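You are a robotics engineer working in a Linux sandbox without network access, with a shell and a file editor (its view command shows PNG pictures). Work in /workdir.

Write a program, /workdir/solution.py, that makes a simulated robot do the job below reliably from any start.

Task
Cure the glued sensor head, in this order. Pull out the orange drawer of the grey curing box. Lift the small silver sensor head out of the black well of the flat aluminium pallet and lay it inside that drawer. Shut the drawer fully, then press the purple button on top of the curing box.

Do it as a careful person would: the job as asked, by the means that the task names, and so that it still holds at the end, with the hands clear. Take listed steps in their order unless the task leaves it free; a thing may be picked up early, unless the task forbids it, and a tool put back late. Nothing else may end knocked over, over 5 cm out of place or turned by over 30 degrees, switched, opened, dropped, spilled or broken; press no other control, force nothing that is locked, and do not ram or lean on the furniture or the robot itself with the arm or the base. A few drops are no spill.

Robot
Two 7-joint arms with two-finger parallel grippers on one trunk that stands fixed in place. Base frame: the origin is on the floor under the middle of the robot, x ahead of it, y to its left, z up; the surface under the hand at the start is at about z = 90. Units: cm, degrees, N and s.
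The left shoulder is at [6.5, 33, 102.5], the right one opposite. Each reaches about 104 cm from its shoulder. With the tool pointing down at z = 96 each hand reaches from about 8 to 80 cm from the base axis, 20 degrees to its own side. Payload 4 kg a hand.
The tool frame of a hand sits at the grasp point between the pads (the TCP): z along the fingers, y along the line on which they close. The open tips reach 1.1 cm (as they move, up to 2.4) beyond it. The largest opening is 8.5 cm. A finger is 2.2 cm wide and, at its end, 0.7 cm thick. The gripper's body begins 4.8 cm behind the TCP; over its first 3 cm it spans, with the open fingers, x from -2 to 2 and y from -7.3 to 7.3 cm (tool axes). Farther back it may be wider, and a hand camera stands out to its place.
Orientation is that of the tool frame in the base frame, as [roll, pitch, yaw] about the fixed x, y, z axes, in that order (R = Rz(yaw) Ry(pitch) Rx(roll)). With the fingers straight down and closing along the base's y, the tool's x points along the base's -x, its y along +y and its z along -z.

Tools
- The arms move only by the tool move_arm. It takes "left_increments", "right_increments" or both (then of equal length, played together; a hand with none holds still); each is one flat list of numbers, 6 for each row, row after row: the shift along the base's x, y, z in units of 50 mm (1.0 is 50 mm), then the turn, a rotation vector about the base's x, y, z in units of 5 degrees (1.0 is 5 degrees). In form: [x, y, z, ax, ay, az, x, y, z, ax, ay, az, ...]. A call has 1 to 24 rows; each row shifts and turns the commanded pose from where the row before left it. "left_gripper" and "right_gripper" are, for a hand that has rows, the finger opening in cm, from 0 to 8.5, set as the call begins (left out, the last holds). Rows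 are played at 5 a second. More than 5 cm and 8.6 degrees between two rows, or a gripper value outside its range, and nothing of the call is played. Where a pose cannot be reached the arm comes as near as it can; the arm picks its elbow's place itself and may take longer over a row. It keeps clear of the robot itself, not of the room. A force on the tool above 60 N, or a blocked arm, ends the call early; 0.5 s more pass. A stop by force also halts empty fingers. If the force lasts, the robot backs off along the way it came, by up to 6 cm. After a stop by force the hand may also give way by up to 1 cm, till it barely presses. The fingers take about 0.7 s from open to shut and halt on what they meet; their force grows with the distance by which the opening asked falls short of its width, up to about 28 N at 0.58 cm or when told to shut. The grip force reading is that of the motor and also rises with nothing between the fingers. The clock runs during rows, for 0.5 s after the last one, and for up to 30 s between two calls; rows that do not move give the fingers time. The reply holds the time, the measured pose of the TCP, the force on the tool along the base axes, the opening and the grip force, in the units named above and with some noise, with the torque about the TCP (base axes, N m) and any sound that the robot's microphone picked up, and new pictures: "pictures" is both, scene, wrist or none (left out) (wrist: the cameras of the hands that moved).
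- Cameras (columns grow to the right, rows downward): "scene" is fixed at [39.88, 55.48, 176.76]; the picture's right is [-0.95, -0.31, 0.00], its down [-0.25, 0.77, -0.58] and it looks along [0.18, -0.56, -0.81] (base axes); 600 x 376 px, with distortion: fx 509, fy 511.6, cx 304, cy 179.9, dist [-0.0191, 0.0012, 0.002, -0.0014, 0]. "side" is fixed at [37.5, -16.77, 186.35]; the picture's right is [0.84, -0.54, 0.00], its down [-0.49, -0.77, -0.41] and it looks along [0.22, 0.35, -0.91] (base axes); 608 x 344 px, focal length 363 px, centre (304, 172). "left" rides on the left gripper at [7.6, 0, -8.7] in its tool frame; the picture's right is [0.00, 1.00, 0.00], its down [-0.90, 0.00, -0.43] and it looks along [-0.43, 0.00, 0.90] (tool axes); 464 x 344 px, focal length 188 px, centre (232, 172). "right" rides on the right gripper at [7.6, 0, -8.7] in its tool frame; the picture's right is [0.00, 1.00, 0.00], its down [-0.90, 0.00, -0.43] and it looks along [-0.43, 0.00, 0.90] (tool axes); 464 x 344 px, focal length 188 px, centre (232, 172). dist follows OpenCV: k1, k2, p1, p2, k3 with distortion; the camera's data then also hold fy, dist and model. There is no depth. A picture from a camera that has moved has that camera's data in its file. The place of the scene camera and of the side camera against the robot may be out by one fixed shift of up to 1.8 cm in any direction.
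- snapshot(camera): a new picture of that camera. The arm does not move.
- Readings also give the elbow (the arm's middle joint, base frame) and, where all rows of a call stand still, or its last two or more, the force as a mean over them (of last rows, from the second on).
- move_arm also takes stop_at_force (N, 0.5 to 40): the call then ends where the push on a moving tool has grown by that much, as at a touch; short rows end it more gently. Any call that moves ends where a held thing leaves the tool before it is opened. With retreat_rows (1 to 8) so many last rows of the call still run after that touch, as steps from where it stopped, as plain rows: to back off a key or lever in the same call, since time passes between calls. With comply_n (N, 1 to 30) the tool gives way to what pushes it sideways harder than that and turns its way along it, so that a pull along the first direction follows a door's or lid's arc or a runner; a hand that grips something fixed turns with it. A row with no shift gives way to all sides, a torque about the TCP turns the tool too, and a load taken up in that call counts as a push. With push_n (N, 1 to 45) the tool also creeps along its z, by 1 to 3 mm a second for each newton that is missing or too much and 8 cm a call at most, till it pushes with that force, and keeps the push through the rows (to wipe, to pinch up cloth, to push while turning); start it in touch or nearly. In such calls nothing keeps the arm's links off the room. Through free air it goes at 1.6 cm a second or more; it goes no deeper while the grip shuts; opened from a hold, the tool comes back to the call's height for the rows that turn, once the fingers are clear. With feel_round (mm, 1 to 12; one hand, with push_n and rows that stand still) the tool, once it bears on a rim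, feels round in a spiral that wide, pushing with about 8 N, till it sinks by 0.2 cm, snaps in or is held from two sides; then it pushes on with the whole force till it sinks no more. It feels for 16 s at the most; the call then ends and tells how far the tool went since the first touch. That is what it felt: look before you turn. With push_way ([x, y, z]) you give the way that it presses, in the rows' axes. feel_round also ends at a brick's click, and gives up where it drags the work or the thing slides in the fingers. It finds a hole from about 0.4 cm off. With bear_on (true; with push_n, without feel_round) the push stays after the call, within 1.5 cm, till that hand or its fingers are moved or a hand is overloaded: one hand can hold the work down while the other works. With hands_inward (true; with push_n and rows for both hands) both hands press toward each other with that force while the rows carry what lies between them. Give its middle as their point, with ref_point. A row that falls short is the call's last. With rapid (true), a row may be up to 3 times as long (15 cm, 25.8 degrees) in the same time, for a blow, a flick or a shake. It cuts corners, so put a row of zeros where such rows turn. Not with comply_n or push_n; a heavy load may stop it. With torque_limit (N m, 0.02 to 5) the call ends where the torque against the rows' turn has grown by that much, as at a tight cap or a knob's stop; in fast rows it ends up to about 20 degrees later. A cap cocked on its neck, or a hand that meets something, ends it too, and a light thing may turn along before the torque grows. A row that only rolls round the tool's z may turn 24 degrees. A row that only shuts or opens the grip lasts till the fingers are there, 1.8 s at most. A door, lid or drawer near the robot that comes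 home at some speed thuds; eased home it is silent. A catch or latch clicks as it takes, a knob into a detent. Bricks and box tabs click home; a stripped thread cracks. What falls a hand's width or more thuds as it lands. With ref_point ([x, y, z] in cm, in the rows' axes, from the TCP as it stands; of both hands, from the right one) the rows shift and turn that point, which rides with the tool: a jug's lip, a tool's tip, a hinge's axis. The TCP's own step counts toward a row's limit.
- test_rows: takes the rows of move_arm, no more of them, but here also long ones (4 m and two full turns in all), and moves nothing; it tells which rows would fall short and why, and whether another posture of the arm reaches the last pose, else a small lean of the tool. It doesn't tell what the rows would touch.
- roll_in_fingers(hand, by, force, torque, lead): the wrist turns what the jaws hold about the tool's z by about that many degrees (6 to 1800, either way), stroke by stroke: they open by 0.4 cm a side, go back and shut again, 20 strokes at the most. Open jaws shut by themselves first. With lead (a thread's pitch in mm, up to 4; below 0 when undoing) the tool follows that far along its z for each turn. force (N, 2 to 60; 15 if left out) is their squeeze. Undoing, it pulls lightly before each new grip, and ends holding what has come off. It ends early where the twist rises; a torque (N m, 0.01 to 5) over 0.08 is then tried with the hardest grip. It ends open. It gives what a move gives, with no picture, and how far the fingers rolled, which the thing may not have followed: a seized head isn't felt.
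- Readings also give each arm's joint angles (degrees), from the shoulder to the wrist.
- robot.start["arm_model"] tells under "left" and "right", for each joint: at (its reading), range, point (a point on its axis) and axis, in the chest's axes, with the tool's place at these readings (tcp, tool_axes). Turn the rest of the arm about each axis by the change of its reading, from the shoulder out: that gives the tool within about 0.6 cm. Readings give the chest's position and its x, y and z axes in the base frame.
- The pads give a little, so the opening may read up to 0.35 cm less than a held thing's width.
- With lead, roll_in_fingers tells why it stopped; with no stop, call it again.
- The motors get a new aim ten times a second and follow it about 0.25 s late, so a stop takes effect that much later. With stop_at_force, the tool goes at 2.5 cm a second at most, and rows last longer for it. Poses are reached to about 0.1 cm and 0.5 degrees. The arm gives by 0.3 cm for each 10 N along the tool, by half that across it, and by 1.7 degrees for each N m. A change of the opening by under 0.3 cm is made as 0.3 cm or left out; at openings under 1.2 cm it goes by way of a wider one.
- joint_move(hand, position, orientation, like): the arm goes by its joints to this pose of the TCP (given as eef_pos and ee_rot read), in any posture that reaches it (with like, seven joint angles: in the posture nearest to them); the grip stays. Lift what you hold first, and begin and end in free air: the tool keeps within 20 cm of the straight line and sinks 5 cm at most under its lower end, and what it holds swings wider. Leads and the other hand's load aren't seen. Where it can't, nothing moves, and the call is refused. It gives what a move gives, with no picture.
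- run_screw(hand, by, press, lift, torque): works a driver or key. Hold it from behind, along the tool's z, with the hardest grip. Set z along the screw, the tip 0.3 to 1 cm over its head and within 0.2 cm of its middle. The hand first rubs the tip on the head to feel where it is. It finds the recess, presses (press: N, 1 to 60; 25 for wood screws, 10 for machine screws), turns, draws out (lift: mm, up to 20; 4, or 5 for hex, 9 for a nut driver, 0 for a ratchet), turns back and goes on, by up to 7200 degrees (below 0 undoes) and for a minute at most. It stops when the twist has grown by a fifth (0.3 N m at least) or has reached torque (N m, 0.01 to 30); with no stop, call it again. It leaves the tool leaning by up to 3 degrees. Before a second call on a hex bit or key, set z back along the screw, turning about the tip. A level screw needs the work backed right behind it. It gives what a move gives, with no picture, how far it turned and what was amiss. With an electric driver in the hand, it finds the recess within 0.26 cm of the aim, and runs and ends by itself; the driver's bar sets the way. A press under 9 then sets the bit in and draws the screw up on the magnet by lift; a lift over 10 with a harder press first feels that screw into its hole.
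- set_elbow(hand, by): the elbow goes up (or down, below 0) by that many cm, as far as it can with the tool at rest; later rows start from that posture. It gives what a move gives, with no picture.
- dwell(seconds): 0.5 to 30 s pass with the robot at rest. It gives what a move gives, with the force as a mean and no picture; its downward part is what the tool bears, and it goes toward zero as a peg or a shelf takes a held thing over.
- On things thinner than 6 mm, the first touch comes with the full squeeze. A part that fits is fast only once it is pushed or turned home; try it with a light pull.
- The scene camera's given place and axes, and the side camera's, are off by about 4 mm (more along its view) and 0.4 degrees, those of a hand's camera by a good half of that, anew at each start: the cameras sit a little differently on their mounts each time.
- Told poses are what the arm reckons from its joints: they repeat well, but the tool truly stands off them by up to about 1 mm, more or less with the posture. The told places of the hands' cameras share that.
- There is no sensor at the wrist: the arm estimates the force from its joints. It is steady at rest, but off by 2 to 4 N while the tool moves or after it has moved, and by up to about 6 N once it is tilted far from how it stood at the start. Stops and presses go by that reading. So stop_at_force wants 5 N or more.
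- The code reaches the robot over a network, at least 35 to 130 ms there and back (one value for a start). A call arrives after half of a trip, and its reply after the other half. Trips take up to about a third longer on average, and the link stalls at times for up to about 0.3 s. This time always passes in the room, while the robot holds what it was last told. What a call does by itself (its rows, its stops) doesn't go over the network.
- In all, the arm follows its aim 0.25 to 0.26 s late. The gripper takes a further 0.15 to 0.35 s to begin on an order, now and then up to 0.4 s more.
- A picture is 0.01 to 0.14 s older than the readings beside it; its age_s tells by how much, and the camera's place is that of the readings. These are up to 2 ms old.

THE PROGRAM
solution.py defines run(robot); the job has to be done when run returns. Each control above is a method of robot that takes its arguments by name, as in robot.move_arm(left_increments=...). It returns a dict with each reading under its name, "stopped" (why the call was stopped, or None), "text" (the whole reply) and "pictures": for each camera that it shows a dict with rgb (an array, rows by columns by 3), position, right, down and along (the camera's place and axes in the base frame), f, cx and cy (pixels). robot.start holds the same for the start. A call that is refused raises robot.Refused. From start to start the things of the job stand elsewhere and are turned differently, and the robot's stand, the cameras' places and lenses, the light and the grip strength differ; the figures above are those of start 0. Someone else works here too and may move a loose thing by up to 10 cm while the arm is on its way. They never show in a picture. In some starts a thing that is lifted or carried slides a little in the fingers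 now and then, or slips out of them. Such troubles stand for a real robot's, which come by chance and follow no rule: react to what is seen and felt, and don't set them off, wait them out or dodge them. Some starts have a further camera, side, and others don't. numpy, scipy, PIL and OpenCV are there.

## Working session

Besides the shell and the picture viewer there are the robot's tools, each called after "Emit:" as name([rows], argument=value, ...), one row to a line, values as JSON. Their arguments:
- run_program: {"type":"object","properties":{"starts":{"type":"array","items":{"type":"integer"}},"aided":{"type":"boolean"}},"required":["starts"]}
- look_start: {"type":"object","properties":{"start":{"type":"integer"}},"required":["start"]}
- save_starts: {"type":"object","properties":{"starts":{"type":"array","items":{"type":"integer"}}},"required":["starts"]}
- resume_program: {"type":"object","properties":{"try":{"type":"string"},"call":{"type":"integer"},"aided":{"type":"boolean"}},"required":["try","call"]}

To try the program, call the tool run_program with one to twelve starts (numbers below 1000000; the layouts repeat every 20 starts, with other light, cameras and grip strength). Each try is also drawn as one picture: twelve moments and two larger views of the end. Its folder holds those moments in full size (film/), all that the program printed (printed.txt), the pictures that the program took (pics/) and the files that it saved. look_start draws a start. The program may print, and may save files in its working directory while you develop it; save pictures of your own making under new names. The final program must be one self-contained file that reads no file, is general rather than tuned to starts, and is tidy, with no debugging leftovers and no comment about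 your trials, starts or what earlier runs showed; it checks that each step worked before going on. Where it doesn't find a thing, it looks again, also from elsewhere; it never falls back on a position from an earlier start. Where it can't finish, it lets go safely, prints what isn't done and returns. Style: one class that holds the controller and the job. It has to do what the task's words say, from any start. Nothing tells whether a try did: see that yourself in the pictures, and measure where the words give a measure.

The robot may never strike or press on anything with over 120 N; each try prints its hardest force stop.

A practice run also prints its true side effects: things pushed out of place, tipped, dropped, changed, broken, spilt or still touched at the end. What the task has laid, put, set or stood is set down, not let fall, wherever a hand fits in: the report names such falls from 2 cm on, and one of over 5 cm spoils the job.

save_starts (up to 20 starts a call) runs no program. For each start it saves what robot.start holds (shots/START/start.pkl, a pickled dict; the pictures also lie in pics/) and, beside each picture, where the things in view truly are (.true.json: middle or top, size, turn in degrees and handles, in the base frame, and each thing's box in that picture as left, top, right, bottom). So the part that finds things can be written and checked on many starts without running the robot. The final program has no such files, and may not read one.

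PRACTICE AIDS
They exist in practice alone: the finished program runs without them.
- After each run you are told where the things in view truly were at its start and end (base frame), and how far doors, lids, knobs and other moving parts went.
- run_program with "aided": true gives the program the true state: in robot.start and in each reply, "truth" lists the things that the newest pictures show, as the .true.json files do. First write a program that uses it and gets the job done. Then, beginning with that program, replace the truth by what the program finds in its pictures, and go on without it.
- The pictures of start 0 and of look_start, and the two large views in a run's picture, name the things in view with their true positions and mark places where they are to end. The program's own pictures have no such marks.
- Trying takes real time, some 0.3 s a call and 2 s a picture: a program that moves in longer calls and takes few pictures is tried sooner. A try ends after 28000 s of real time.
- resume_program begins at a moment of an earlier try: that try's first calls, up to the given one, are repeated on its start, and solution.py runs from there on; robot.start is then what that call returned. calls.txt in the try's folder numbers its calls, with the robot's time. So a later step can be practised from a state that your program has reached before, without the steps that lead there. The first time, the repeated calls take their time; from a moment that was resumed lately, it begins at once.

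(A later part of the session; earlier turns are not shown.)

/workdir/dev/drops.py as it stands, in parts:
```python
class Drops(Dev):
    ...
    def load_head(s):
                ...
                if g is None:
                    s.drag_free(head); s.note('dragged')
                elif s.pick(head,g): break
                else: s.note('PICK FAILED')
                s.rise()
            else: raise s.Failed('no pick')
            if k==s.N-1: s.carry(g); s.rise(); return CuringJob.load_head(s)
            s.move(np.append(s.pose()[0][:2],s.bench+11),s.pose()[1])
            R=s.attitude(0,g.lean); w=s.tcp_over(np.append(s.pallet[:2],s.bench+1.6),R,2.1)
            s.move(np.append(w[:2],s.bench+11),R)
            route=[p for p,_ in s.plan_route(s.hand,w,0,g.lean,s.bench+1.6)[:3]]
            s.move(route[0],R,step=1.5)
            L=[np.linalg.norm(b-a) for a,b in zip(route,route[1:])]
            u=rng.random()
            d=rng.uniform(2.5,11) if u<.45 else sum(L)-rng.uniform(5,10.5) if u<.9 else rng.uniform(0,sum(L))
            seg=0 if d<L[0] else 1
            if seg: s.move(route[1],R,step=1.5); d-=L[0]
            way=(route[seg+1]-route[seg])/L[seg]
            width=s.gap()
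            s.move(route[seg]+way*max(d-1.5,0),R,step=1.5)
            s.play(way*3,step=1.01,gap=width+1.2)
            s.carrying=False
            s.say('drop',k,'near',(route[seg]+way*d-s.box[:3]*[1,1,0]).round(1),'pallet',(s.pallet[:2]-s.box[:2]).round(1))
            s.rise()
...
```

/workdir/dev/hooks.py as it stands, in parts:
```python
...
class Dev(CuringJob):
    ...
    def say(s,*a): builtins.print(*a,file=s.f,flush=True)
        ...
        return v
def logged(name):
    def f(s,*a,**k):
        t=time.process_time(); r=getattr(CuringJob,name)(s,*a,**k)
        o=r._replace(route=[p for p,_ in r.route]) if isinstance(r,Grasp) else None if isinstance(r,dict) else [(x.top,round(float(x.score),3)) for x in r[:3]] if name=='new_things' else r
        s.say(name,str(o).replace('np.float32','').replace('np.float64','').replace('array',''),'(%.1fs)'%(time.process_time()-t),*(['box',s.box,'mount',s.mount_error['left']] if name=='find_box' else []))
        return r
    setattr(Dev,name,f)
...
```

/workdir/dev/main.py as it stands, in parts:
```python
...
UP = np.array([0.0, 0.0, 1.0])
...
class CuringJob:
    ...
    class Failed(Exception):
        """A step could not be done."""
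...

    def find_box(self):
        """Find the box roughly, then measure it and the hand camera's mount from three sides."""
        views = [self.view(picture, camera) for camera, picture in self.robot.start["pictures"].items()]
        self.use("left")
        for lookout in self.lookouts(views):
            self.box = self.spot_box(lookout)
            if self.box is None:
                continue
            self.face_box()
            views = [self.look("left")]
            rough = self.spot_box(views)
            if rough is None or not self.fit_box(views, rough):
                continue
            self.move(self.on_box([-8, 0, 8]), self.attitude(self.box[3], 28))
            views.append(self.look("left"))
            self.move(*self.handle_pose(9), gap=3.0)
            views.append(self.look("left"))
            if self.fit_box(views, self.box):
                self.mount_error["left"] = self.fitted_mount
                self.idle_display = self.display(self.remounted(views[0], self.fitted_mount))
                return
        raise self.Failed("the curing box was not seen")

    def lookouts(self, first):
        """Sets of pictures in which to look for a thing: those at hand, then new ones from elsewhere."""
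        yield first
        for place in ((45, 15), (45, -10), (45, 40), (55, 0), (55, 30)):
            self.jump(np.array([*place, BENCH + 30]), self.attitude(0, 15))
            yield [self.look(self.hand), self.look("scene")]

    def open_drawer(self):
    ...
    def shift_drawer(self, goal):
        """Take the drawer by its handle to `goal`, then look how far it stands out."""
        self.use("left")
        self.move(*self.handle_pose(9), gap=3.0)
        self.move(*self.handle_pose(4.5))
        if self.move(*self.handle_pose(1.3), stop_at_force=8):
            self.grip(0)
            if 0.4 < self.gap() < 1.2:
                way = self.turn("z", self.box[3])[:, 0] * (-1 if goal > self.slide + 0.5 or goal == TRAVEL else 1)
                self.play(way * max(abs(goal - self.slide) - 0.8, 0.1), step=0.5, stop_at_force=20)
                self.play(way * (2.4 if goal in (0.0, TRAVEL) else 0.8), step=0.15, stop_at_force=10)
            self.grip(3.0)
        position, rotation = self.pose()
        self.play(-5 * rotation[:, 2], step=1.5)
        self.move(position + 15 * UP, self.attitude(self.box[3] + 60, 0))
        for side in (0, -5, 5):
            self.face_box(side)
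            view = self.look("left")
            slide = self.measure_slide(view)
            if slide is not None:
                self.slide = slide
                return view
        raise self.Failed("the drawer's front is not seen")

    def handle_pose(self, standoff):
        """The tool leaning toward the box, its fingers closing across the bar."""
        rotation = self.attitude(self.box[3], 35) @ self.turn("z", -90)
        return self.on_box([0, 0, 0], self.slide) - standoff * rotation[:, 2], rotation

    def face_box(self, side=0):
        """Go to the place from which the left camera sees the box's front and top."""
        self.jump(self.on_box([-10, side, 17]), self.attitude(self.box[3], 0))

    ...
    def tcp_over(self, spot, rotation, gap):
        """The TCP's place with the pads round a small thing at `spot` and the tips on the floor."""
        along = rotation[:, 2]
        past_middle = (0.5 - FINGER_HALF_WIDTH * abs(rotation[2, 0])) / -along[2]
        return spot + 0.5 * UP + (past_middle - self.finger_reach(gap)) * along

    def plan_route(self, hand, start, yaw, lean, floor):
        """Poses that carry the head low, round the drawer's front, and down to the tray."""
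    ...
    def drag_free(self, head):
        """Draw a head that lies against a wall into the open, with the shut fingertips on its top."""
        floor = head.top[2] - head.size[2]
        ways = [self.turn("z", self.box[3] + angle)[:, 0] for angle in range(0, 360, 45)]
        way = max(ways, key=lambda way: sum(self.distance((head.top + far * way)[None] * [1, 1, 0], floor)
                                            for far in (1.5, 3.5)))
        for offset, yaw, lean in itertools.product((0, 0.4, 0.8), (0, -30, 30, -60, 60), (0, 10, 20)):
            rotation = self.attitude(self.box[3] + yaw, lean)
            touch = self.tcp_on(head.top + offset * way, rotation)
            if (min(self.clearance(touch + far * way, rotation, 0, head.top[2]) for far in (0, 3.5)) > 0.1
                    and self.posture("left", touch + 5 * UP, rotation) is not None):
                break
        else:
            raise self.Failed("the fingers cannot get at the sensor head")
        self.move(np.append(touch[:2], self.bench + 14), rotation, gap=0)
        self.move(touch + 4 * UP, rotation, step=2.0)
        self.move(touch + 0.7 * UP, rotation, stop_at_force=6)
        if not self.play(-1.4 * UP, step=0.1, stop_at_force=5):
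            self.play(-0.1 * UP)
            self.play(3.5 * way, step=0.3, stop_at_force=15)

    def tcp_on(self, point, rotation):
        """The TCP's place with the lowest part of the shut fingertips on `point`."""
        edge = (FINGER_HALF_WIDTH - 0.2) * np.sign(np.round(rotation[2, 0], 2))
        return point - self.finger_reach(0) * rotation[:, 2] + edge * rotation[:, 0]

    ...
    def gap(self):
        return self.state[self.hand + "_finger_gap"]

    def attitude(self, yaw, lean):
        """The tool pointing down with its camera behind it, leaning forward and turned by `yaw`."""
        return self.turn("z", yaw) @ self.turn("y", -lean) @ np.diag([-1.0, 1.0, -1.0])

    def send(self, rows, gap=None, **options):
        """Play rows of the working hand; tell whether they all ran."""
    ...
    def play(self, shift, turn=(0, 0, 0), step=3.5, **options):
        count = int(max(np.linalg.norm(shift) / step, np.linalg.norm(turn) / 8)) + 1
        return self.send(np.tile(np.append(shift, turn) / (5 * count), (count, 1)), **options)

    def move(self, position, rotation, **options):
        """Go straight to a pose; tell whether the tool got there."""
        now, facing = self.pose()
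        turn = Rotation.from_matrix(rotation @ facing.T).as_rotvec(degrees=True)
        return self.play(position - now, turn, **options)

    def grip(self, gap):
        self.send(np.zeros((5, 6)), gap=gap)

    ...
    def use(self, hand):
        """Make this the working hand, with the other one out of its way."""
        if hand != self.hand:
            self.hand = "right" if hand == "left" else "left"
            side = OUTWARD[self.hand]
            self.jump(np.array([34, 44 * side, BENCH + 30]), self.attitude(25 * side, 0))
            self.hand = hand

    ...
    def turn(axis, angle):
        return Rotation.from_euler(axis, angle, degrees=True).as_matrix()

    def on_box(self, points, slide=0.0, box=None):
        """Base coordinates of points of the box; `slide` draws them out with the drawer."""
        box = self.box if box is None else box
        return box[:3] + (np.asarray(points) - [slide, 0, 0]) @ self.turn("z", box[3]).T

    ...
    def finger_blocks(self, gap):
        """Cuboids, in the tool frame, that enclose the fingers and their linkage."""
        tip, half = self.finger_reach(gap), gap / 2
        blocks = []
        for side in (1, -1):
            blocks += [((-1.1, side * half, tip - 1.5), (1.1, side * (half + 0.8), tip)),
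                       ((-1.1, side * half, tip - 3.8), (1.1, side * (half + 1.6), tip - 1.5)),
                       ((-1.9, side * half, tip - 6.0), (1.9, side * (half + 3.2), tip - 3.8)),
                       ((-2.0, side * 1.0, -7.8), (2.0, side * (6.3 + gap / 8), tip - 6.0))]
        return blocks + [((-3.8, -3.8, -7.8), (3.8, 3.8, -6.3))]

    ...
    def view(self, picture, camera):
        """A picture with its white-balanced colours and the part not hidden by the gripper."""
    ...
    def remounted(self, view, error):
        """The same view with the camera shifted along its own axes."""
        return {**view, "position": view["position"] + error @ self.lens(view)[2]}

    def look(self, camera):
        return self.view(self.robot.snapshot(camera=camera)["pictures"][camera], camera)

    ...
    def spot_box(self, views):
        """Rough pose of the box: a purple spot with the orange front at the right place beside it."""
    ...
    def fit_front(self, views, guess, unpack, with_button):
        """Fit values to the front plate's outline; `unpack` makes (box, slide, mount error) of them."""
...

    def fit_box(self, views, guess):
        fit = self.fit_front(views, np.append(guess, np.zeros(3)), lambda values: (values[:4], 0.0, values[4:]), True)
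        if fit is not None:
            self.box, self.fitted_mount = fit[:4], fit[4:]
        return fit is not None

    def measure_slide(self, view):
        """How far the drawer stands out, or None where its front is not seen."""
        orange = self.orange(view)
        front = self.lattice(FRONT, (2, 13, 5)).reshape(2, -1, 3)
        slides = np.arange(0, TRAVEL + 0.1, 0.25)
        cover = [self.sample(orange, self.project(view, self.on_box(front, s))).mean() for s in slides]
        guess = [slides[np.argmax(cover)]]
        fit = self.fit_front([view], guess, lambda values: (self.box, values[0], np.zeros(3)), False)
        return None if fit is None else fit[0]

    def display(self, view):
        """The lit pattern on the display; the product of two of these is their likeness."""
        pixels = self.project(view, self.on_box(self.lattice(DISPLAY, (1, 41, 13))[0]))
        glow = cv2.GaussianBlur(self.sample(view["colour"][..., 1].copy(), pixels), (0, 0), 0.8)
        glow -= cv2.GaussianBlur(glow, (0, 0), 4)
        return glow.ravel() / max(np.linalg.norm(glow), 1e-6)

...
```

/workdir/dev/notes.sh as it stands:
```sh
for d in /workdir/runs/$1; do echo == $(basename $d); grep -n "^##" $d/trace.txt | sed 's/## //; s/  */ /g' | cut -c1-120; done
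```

View /tmp/a.png

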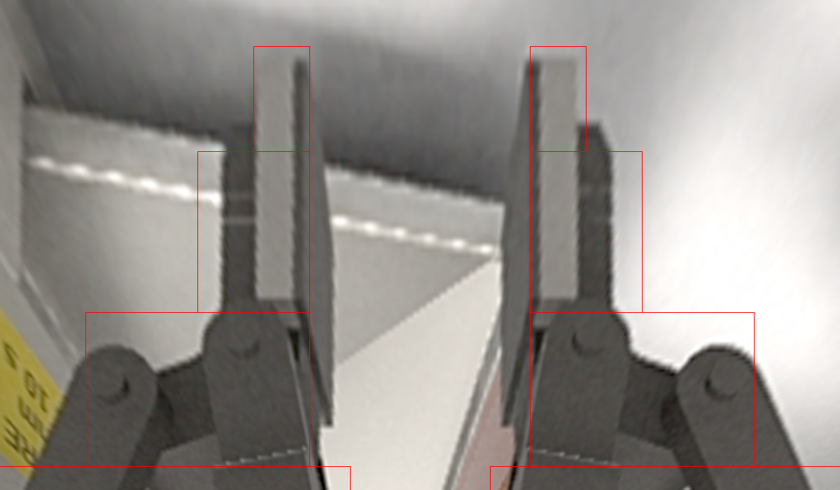

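```bash
cd /workdir && python - <<'E'
s=open('dev/main.py').read()
def rep(a,b):
    global s
    assert s.count(a)==1,(s.count(a),a)
    s=s.replace(a,b)
def between(a,b,new):
    global s
    i=s.index(a); k=s.index(b,i)
    s=s[:i]+new+s[k:]
rep("side * (half + 1.6), tip - 1.5","side * (half + 1.4), tip - 1.5")
between("    def find_box(self):","    def lookouts(self",'''    def find_box(self):
        first = [self.view(picture, camera) for camera, picture in self.robot.start["pictures"].items()]
        self.use("left")
        for views in self.lookouts(first):
            self.box = self.spot_box(views)
            if self.box is not None and self.measure_box():
                return
        raise self.Failed("the curing box was not seen")

    def measure_box(self):
        """Fit the box's pose and the hand camera's mount to pictures from three places."""
        self.face_box()
        views = [self.look("left")]
        rough = self.spot_box(views)
        fit = None if rough is None else self.fit_box(views, rough)
        if fit is None:
            return False
        self.box = fit[:4]
        self.move(self.on_box([-8, 0, 8]), self.attitude(self.box[3], 28))
        views.append(self.look("left"))
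        self.move(*self.handle_pose(9), gap=3.0)
        views.append(self.look("left"))
        fit = self.fit_box(views, self.box)
        if fit is None:
            return False
        self.box, self.mount_error["left"] = fit[:4], fit[4:]
        self.idle_display = self.display(self.remounted(views[0], fit[4:]))
        return True

''')
between("    def fit_box(self, views, guess):","    def measure_slide",'''    def fit_box(self, views, guess):
        """The box's pose followed by the camera's mount error, or None."""
        return self.fit_front(views, np.append(guess, np.zeros(3)), lambda values: (values[:4], 0.0, values[4:]), True)

''')
rep('''"""Take the drawer by its handle to `goal`, then look how far it stands out."""''','''"""Take the drawer by its handle to the end stop at `goal`, then look how far it stands out."""''')
between('''                way = self.turn("z", self.box[3])[:, 0] * (-1 if goal >''',"            self.grip(3.0)\n        position, rotation",'''                way = self.turn("z", self.box[3])[:, 0] * (-1 if goal > 0 else 1)
                self.play(way * max(abs(goal - self.slide) - 0.8, 0.1), step=0.5, stop_at_force=20)
                self.play(way * 2.4, step=0.15, stop_at_force=10)
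''')
rep("itertools.product((0, 0.4, 0.8), (0, -30, 30, -60, 60), (0, 10, 20)):","itertools.product(np.arange(0, 1.1, 0.1), (0, -30, 30, -60, 60), (0, 10, 20)):")
rep("for far in (0, 3.5)) > 0.1\n","for far in (0, 3.5)) > 0.05\n")
between("        self.move(touch + 0.7 * UP, rotation, stop_at_force=6)\n        if not self.play(-1.4","    def tcp_on",'''        self.move(touch + 0.7 * UP, rotation, stop_at_force=6)
        self.play(-1.2 * UP, step=0.1, stop_at_force=5)
        rows = np.zeros((24, 6))
        rows[10:, :3] = way * 0.05
        self.send(rows, push_n=7)

''')
open('dev/main.py','w').write(s)

d=open('dev/drops.py').read()
a=d.index("            R=s.attitude(0,g.lean)"); b=d.index("            s.carrying=False")
d=d[:a]+'''            s.use(s.hand)
            R=s.attitude(0,min(g.lean,20)); u=rng.random(); width=s.gap()
            if u<s.CORNER:
                ex=np.array([1.05 if width<1.7 else .65, width/2])
                spot=np.append(s.pallet[:2]+rng.choice([-1,1],2)*([4.7,5.7]-ex-rng.uniform(.5,1.3,2)),s.bench+1.6)
                w=s.tcp_over(spot,R,2.1); s.move(np.append(w[:2],s.bench+11),R); s.move(w+1.0*UP,R,step=1.5); s.grip(width+.8)
                route=[w]; seg=0; way=0; d=0
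            else:
                w=s.tcp_over(np.append(s.pallet[:2],s.bench+1.6),R,2.1)
                s.move(np.append(w[:2],s.bench+11),R)
                route=[p for p,_ in s.plan_route(s.hand,w,0,min(g.lean,20),s.bench+1.6)[:3]]
                s.move(route[0],R,step=1.5)
                L=[np.linalg.norm(b-a) for a,b in zip(route,route[1:])]
                d=sum(L)-rng.uniform(*s.ZONE) if s.ZONE else rng.uniform(0,sum(L))
                seg=0 if d<L[0] else 1
                if seg: s.move(route[1],R,step=1.5); d-=L[0]
                way=(route[seg+1]-route[seg])/L[seg]
                s.move(route[seg]+way*max(d-1.5,0),R,step=1.5)
                s.play(way*3,step=1.01,gap=width+1.2)
'''+d[b:]
d=d.replace("    N=14\n","    N=14; CORNER=.3; ZONE=(6.3,8.3)\n")
open('dev/drops.py','w').write(d)
h=open('dev/hooks.py').read()
h=h.replace("def logged(name):","""    def display(s,v):
        r=super().display(v)
        if s.idle_display is not None: s.say('display %.2f'%(r@s.idle_display))
        return r
def logged(name):""")
open('dev/hooks.py','w').write(h)
E
cat dev/main.py dev/hooks.py dev/drops.py > solution.py; python -c "import solution"
```

```text
(no output)
```

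Emit:
run_program(starts=[60,65,71], aided=true)

```text
start 60: the program ran to its end; ended at 816 s after 605 calls; force stops 0; side effects: none; picture: runs/011_start60/film.png
truly, at the start (base frame, cm): curing drawer middle [71.0, 23.5, 92.7], slid to 0.0 (shut 0.0, open 11.5); sensor head middle [55.4, -2.0, 92.1], turned -90.0 degrees; purple start button middle [72.0, 19.0, 101.5], slid to -0.0 (shut 0.0, open 0.3); conveyor pallet middle [55.4, -2.0, 91.2], turned -90.0 degrees; red emergency stop button middle [54.8, 44.5, 96.5], slid to 0.0 (shut 0.0, open 0.6)
truly, at the end (base frame, cm): curing drawer middle [71.0, 23.5, 92.7], slid to 0.0 (shut 0.0, open 11.5); sensor head middle [72.8, 23.5, 92.7], turned -76.0 degrees; purple start button middle [72.0, 19.0, 101.5], slid to -0.0 (shut 0.0, open 0.3); cure time dial middle [72.0, 28.0, 101.9], turned to 0.0 degrees (shut 0.0, open 110.0); red emergency stop button middle [54.8, 44.5, 96.5], slid to 0.0 (shut 0.0, open 0.6); main switch middle [60.7, 43.5, 95.4], turned to 90.0 degrees (shut 0.0, open 90.0); conveyor switch middle [60.7, 49.5, 95.4], turned to 0.0 degrees (shut 0.0, open 70.0); conveyor pallet middle [55.4, -2.0, 91.2], turned -90.0 degrees; blue reset button middle [55.3, 52.5, 95.0], slid to -0.0 (shut 0.0, open 0.3); transfer switch middle [60.7, 55.5, 95.4], turned to 0.0 degrees (shut 0.0, open 70.0); lid middle [83.4, 39.0, 94.5], turned -91.0 degrees; sample jar middle [83.4, 39.0, 92.4], turned -91.0 degrees; top right drawer middle [42.8, 13.2, 74.8], slid to 0.0 (shut 0.0, open 36.0); bench scale tare button middle [71.4, -8.5, 91.9], slid to -0.0 (shut 0.0, open 0.2); bench scale middle [80.0, -3.0, 90.9], turned -90.0 degrees; blue air lever middle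 [81.0, 55.0, 97.8], turned to 90.0 degrees (shut 0.0, open 90.0)
truly, parts that move: curing drawer slides from 0 (shut) to 115 (open) mm: 0 at the start, 0 to 115 on the way, 0 at the end; purple start button slides from 0 (shut) to 3 (open) mm: -0 at the start, -0 to 3 on the way, -0 at the end; red emergency stop button slides from 0 (shut) to 6 (open) mm: 0 at the start, 0 to 0 on the way, 0 at the end; cure time dial turns from 0 (shut) to 110 (open) degrees: 0 at the start, 0 to 0 on the way, 0 at the end; main switch turns from 0 (shut) to 90 (open) degrees: 90 at the start, 90 to 90 on the way, 90 at the end; conveyor switch turns from 0 (shut) to 70 (open) degrees: 0 at the start, 0 to 0 on the way, 0 at the end; blue reset button slides from 0 (shut) to 3 (open) mm: -0 at the start, -0 to -0 on the way, -0 at the end; transfer switch turns from 0 (shut) to 70 (open) degrees: 0 at the start, 0 to 0 on the way, 0 at the end
Done: the sensor head is in the shut drawer and the cure was started.

start 65: the program ran to its end; ended at 768 s after 576 calls; force stops 0; side effects: sensor head was let fall 3 cm into its place; picture: runs/011_start65/film.png
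truly, at the start (base frame, cm): curing drawer middle [71.0, 8.5, 92.7], slid to 0.0 (shut 0.0, open 11.5); sensor head middle [52.6, -17.0, 92.1], turned -90.0 degrees; purple start button middle [72.0, 4.0, 101.5], slid to -0.0 (shut 0.0, open 0.3); red emergency stop button middle [54.8, 29.5, 96.5], slid to 0.0 (shut 0.0, open 0.6); conveyor pallet middle [52.6, -17.0, 91.2], turned -90.0 degrees; main switch middle [60.7, 28.5, 95.4], turned to 90.0 degrees (shut 0.0, open 90.0); blue reset button middle [55.3, 37.5, 95.0], slid to -0.0 (shut 0.0, open 0.3); conveyor switch middle [60.7, 34.5, 95.4], turned to 0.0 degrees (shut 0.0, open 70.0); black camera button middle [55.3, 42.5, 95.0], slid to -0.0 (shut 0.0, open 0.3); cure time dial middle [72.0, 13.0, 101.9], turned to 0.0 degrees (shut 0.0, open 110.0)
truly, at the end (base frame, cm): curing drawer middle [59.5, 8.5, 92.7], slid to 11.48 (shut 0.0, open 11.5); sensor head middle [61.3, 2.1, 90.5], turned 0.0 degrees; purple start button middle [72.0, 4.0, 101.5], slid to -0.0 (shut 0.0, open 0.3); bench scale tare button middle [71.4, -23.5, 91.9], slid to -0.0 (shut 0.0, open 0.2); conveyor pallet middle [52.6, -17.0, 91.2], turned -90.0 degrees; bench scale middle [80.0, -18.0, 90.9], turned -90.0 degrees; cure time dial middle [72.0, 13.0, 101.9], turned to 0.0 degrees (shut 0.0, open 110.0); cleanroom sponge middle [96.0, -12.0, 91.4]; curing box cord middle [92.4, 1.4, 90.9]; curing box plug middle [99.8, -1.0, 95.5], turned -90.0 degrees; top right drawer middle [42.7, -1.8, 74.8], slid to 0.0 (shut 0.0, open 36.0); spray bottle middle [107.0, -23.0, 101.2], turned -70.0 degrees
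truly, parts that move: curing drawer slides from 0 (shut) to 115 (open) mm: 0 at the start, 0 to 115 on the way, 114.8 at the end; purple start button slides from 0 (shut) to 3 (open) mm: -0 at the start, -0 to -0 on the way, -0 at the end; red emergency stop button slides from 0 (shut) to 6 (open) mm: 0 at the start, 0 to 0 on the way, 0 at the end; main switch turns from 0 (shut) to 90 (open) degrees: 90 at the start, 90 to 90 on the way, 90 at the end; blue reset button slides from 0 (shut) to 3 (open) mm: -0 at the start, -0 to -0 on the way, -0 at the end; conveyor switch turns from 0 (shut) to 70 (open) degrees: 0 at the start, 0 to 0 on the way, 0 at the end; black camera button slides from 0 (shut) to 3 (open) mm: -0 at the start, -0 to -0 on the way, -0 at the end; cure time dial turns from 0 (shut) to 110 (open) degrees: 0 at the start, 0 to 0 on the way, 0 at the end
Stopped: the sensor head was not seen. Not done: lay the sensor head in the drawer; shut the drawer; press the purple button.

start 71: the program ran to its end; ended at 765 s after 540 calls; force stops 0; side effects: none; picture: runs/011_start71/film.png
truly, at the start (base frame, cm): curing drawer middle [66.0, 23.5, 92.7], slid to 0.0 (shut 0.0, open 11.5); sensor head middle [48.4, -2.0, 92.1], turned -90.0 degrees; purple start button middle [67.0, 19.0, 101.5], slid to -0.0 (shut 0.0, open 0.3); conveyor pallet middle [48.4, -2.0, 91.2], turned -90.0 degrees; red emergency stop button middle [49.8, 44.5, 96.5], slid to 0.0 (shut 0.0, open 0.6); cure time dial middle [67.0, 28.0, 101.9], turned to 0.0 degrees (shut 0.0, open 110.0); bench scale tare button middle [66.4, -8.5, 91.9], slid to -0.0 (shut 0.0, open 0.2); main switch middle [55.7, 43.5, 95.4], turned to 90.0 degrees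 (shut 0.0, open 90.0)
truly, at the end (base frame, cm): curing drawer middle [66.0, 23.5, 92.7], slid to 0.0 (shut 0.0, open 11.5); sensor head middle [67.6, 23.6, 92.6], turned -3.0 degrees; purple start button middle [67.0, 19.0, 101.5], slid to -0.0 (shut 0.0, open 0.3); cure time dial middle [67.0, 28.0, 101.9], turned to 0.0 degrees (shut 0.0, open 110.0); red emergency stop button middle [49.8, 44.5, 96.5], slid to 0.0 (shut 0.0, open 0.6); main switch middle [55.7, 43.5, 95.4], turned to 90.0 degrees (shut 0.0, open 90.0); conveyor switch middle [55.7, 49.5, 95.4], turned to 0.0 degrees (shut 0.0, open 70.0); conveyor pallet middle [48.4, -2.0, 91.2], turned -90.0 degrees; blue reset button middle [50.3, 52.5, 95.0], slid to -0.0 (shut 0.0, open 0.3); lid middle [76.4, 39.0, 94.5], turned -91.0 degrees; transfer switch middle [55.7, 55.5, 95.4], turned to 0.0 degrees (shut 0.0, open 70.0); sample jar middle [76.4, 39.0, 92.4], turned -91.0 degrees; bench scale tare button middle [66.4, -8.5, 91.9], slid to -0.0 (shut 0.0, open 0.2); bench scale middle [75.0, -3.0, 90.9], turned -90.0 degrees; blue air lever middle [76.0, 55.0, 97.8], turned to 90.0 degrees (shut 0.0, open 90.0); curing box cord middle [87.4, 16.5, 90.9]
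truly, parts that move: curing drawer slides from 0 (shut) to 115 (open) mm: 0 at the start, 0 to 115 on the way, 0 at the end; purple start button slides from 0 (shut) to 3 (open) mm: -0 at the start, -0 to 3 on the way, -0 at the end; red emergency stop button slides from 0 (shut) to 6 (open) mm: 0 at the start, 0 to 0 on the way, 0 at the end; cure time dial turns from 0 (shut) to 110 (open) degrees: 0 at the start, 0 to 0 on the way, 0 at the end; bench scale tare button slides from 0 (shut) to 2 (open) mm: -0 at the start, -0 to -0 on the way, -0 at the end; main switch turns from 0 (shut) to 90 (open) degrees: 90 at the start, 90 to 90 on the way, 90 at the end; conveyor switch turns from 0 (shut) to 70 (open) degrees: 0 at the start, 0 to 0 on the way, 0 at the end; blue reset button slides from 0 (shut) to 3 (open) mm: -0 at the start, -0 to -0 on the way, -0 at the end
Done: the sensor head is in the shut drawer and the cure was started.
```

```bash
cd /workdir && sh dev/notes.sh '011*'
```

```text
== 011_start60
39:ok err 0.1 90 F 0.79 true [-8.0, -25.4, 92.1] -90.0 0 ('l', 0, 0, 3.9)
48:PICK FAILED
65:ok err 0.2 99 F 0.74 true [-4.8, -23.0, 92.1] -87.0 0 ('l', 9, 0, 3.9)
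115:ok err 0.2 90 F 0.70 true [-1.8, -8.7, 90.5] -86.0 0 ('l', 90, 30, 3.1)
165:ok err 0.2 150 F 0.64 true [-2.6, -7.8, 90.5] 145.0 0 ('l', 60, 30, 3.1)
200:ok err 0.2 90 F 0.84 true [-10.7, -21.8, 92.1] 89.0 0 ('l', 0, 0, 3.1)
250:ok err 0.2 90 F 0.69 true [-1.0, -7.8, 90.5] 88.0 0 ('l', 75, 35, 3.6)
300:ok err 0.2 0 F 0.62 true [-6.0, -6.9, 90.5] -179.0 180 None
307:dragged
337:BAD err 3.5 0 F 0.65 true [-6.0, -6.9, 90.5] -179.0 180 ('l', 0, 0, 3.1)
387:ok err 0.2 0 F 0.64 true [-2.9, -8.6, 90.5] -180.0 180 ('l', 90, 30, 3.9)
437:ok err 0.1 87 S 0.57 true [-6.2, -7.6, 90.5] 87.0 0 None
444:dragged
474:ok err 0.2 90 S 0.62 true [-6.1, -11.0, 90.5] 87.0 0 ('l', 90, 0, 3.1)
509:ok err 0.1 3 F 0.76 true [-5.3, -29.1, 92.1] 0.0 0 ('l', -57, 30, 3.5)
524:PICK FAILED
541:ok err 0.1 -3 F 0.75 true [-4.3, -29.8, 92.1] -6.0 0 None
548:dragged
565:ok err 0.1 -3 F 0.76 true [-6.8, -27.3, 92.1] -6.0 0 ('l', -3, 0, 3.1)
600:ok err 0.2 0 F 0.77 true [-5.2, -29.7, 92.1] 0.0 0 None
607:dragged
624:ok err 0.0 3 F 0.78 true [-7.7, -27.3, 92.1] 0.0 0 ('l', 3, 0, 3.1)
674:ok err 0.2 -6 F 0.58 true [-2.4, -7.1, 90.5] 0.0 0 ('l', 84, 35, 3.9)
689:PICK FAILED
719:ok err 0.2 15 F 0.50 true [-1.4, -6.7, 90.5] 16.0 0 None
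726:dragged
756:ok err 0.1 12 F 0.60 true [-1.4, -10.0, 90.5] 16.0 0 ('l', 12, 10, 3.1)
793:in tray [-2.1 -4.2 92.9] 0.21 true ([-1.8, -4.0, 92.7], 45.0, 90)
807:ok err 0.2 48 S 0.60 true [-1.8, -4.0, 92.7] 45.0 90 None
814:dragged
831:in tray [-2. -0.9 92.9] 0.19 true ([-1.8, -0.7, 92.7], 45.0, 90)
845:ok err 0.2 48 S 0.63 true [-1.8, -0.7, 92.7] 45.0 90 ('l', -42, 15, 3.9)
895:ok err 0.1 96 S 0.71 true [-1.9, -10.4, 90.6] 97.0 90 ('l', 6, 10, 3.9)
945:ok err 0.1 0 S 0.65 true [-0.9, -7.9, 90.6] -1.0 90 ('l', 75, 35, 4.2)
== 011_start65
39:ok err 0.0 90 F 0.76 true [-10.8, -25.5, 92.1] -90.0 0 ('l', 0, 10, 3.9)
89:ok err 0.1 90 F 0.63 true [-3.4, -8.0, 90.5] -89.0 0 ('l', 90, 10, 2.3)
98:PICK FAILED
128:BAD err 0.5 93 S 0.45 true [3.5, -13.5, 90.5] -91.0 0 ('l', 3, 25, 3.9)
163:ok err 0.0 87 F 0.79 true [-7.7, -21.4, 92.1] -91.0 0 ('l', 42, 35, 4.2)
178:PICK FAILED
195:ok err 0.1 84 F 0.83 true [-7.2, -20.7, 92.1] -94.0 0 None
202:dragged
219:ok err 0.1 84 F 0.79 true [-9.4, -23.1, 92.1] -94.0 0 ('l', -6, 10, 3.9)
269:ok err 0.1 84 F 0.61 true [-2.0, -7.8, 90.5] -94.0 0 ('l', 69, 25, 2.8)
319:ok err 0.1 138 U 0.43 true [-4.9, -7.7, 91.0] 133.0 90 ('l', 93, 15, 3.6)
369:ok err 0.1 12 U 0.54 true [-1.7, -7.3, 91.0] 116.0 90 None
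376:dragged
406:ok err 0.1 15 U 0.40 true [-1.7, -10.6, 91.0] 66.0 90 ('l', 15, 10, 3.1)
456:ok err 0.1 -3 U 0.47 true [-2.1, -8.8, 91.0] 95.0 90 ('l', 72, 20, 3.4)
506:ok err 0.1 99 U 0.41 true [-1.8, -7.9, 91.0] -168.0 90 ('l', 69, 25, 2.8)
543:in tray [-1.1 -3.5 92.8] 0.22 true ([-1.1, -3.7, 92.6], -58.0, 0)
557:ok err 0.1 117 F 0.60 true [-1.1, -3.7, 92.6] -58.0 0 ('l', -48, 35, 2.8)
607:ok err 0.1 174 F 0.51 true [-6.0, -8.5, 90.5] 177.0 180 ('l', 99, 15, 4.2)
657:ok err 0.1 99 F 0.57 true [-2.1, -8.1, 90.5] 98.0 180 ('l', 69, 20, 4.0)
707:ok err 0.1 0 F 0.50 true [-2.3, -8.1, 90.5] 0.0 180 ('l', 60, 35, 3.5)
722:PICK FAILED
752:BAD err 0.9 6 F 0.60 true [-2.3, -8.1, 90.5] 0.0 180 ('l', 66, 35, 4.3)
767:PICK FAILED
797:BAD err 1.9 6 F 0.51 true [-2.3, -8.1, 90.5] 0.0 180 None
804:dragged
834:ok err 0.0 3 F 0.55 true [-0.6, -10.6, 90.5] 6.0 180 ('l', 3, 10, 3.1)
884:ok err 0.0 174 F 0.51 true [-2.2, -7.0, 90.5] 0.0 180 None
891:dragged
== 011_start71
39:ok err 0.2 90 F 0.72 true [-10.0, -25.6, 92.1] -90.0 0 ('l', 0, 0, 3.9)
89:ok err 0.2 90 F 0.52 true [-2.2, -7.7, 90.5] -91.0 0 ('l', 90, 35, 3.1)
124:ok err 0.1 0 F 0.86 true [-12.8, -21.7, 92.1] -179.0 0 ('l', 0, 0, 2.3)
159:ok err 0.1 0 F 0.86 true [-12.5, -21.5, 92.1] 180.0 0 None
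166:dragged
183:ok err 0.1 -6 F 0.78 true [-10.2, -24.0, 92.1] 180.0 0 ('l', -6, 0, 3.1)
233:ok err 0.2 6 S 0.59 true [-2.3, -7.9, 90.5] -180.0 0 ('l', 81, 35, 4.2)
268:ok err 0.2 90 F 0.77 true [-6.6, -21.7, 92.1] 91.0 0 ('l', 30, 30, 3.5)
283:PICK FAILED
300:ok err 0.1 90 F 0.61 true [-5.6, -21.0, 92.1] 86.0 0 None
307:dragged
324:ok err 0.1 90 F 0.76 true [-7.9, -23.4, 92.1] 86.0 0 ('l', 0, 0, 3.9)
359:ok err 0.2 87 F 0.76 true [-6.9, -29.5, 92.1] 88.0 0 ('l', -48, 30, 3.4)
374:PICK FAILED
391:ok err 0.2 93 F 0.63 true [-5.9, -30.2, 92.1] 103.0 0 None
398:dragged
415:ok err 0.1 108 F 0.80 true [-8.4, -27.8, 92.1] 103.0 0 ('l', 18, 0, 3.9)
465:ok err 0.2 0 S 0.57 true [-2.0, -10.2, 90.6] -179.0 90 ('l', 0, 10, 3.1)
515:ok err 0.1 -3 S 0.53 true [-2.3, -8.5, 90.6] 176.0 90 ('l', 87, 30, 3.9)
565:ok err 0.3 90 F 0.56 true [-6.5, -7.9, 90.6] 97.0 90 ('l', 90, 35, 3.1)
574:PICK FAILED
604:ok err 0.3 93 F 0.57 true [-6.5, -7.9, 90.6] 97.0 90 ('l', 93, 30, 3.1)
641:ok err 0.2 18 U 0.71 true [-14.2, -23.5, 92.6] -168.0 90 None
648:dragged
665:ok err 0.1 36 U 0.65 true [-10.8, -23.6, 92.6] -61.0 90 ('l', 36, 0, 3.1)
715:ok err 0.1 171 U 0.47 true [-2.2, -7.8, 91.0] -179.0 90 ('l', 81, 35, 3.1)
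752:ok err 0.0 3 F 0.82 true [-12.0, -25.4, 92.1] 0.0 0 ('l', 3, 0, 3.1)
787:ok err 0.2 3 F 0.78 true [-12.2, -29.8, 92.1] 0.0 0 None
794:dragged
811:ok err 0.1 -3 F 0.76 true [-9.8, -27.4, 92.1] 0.0 0 ('l', -3, 0, 3.1)
```

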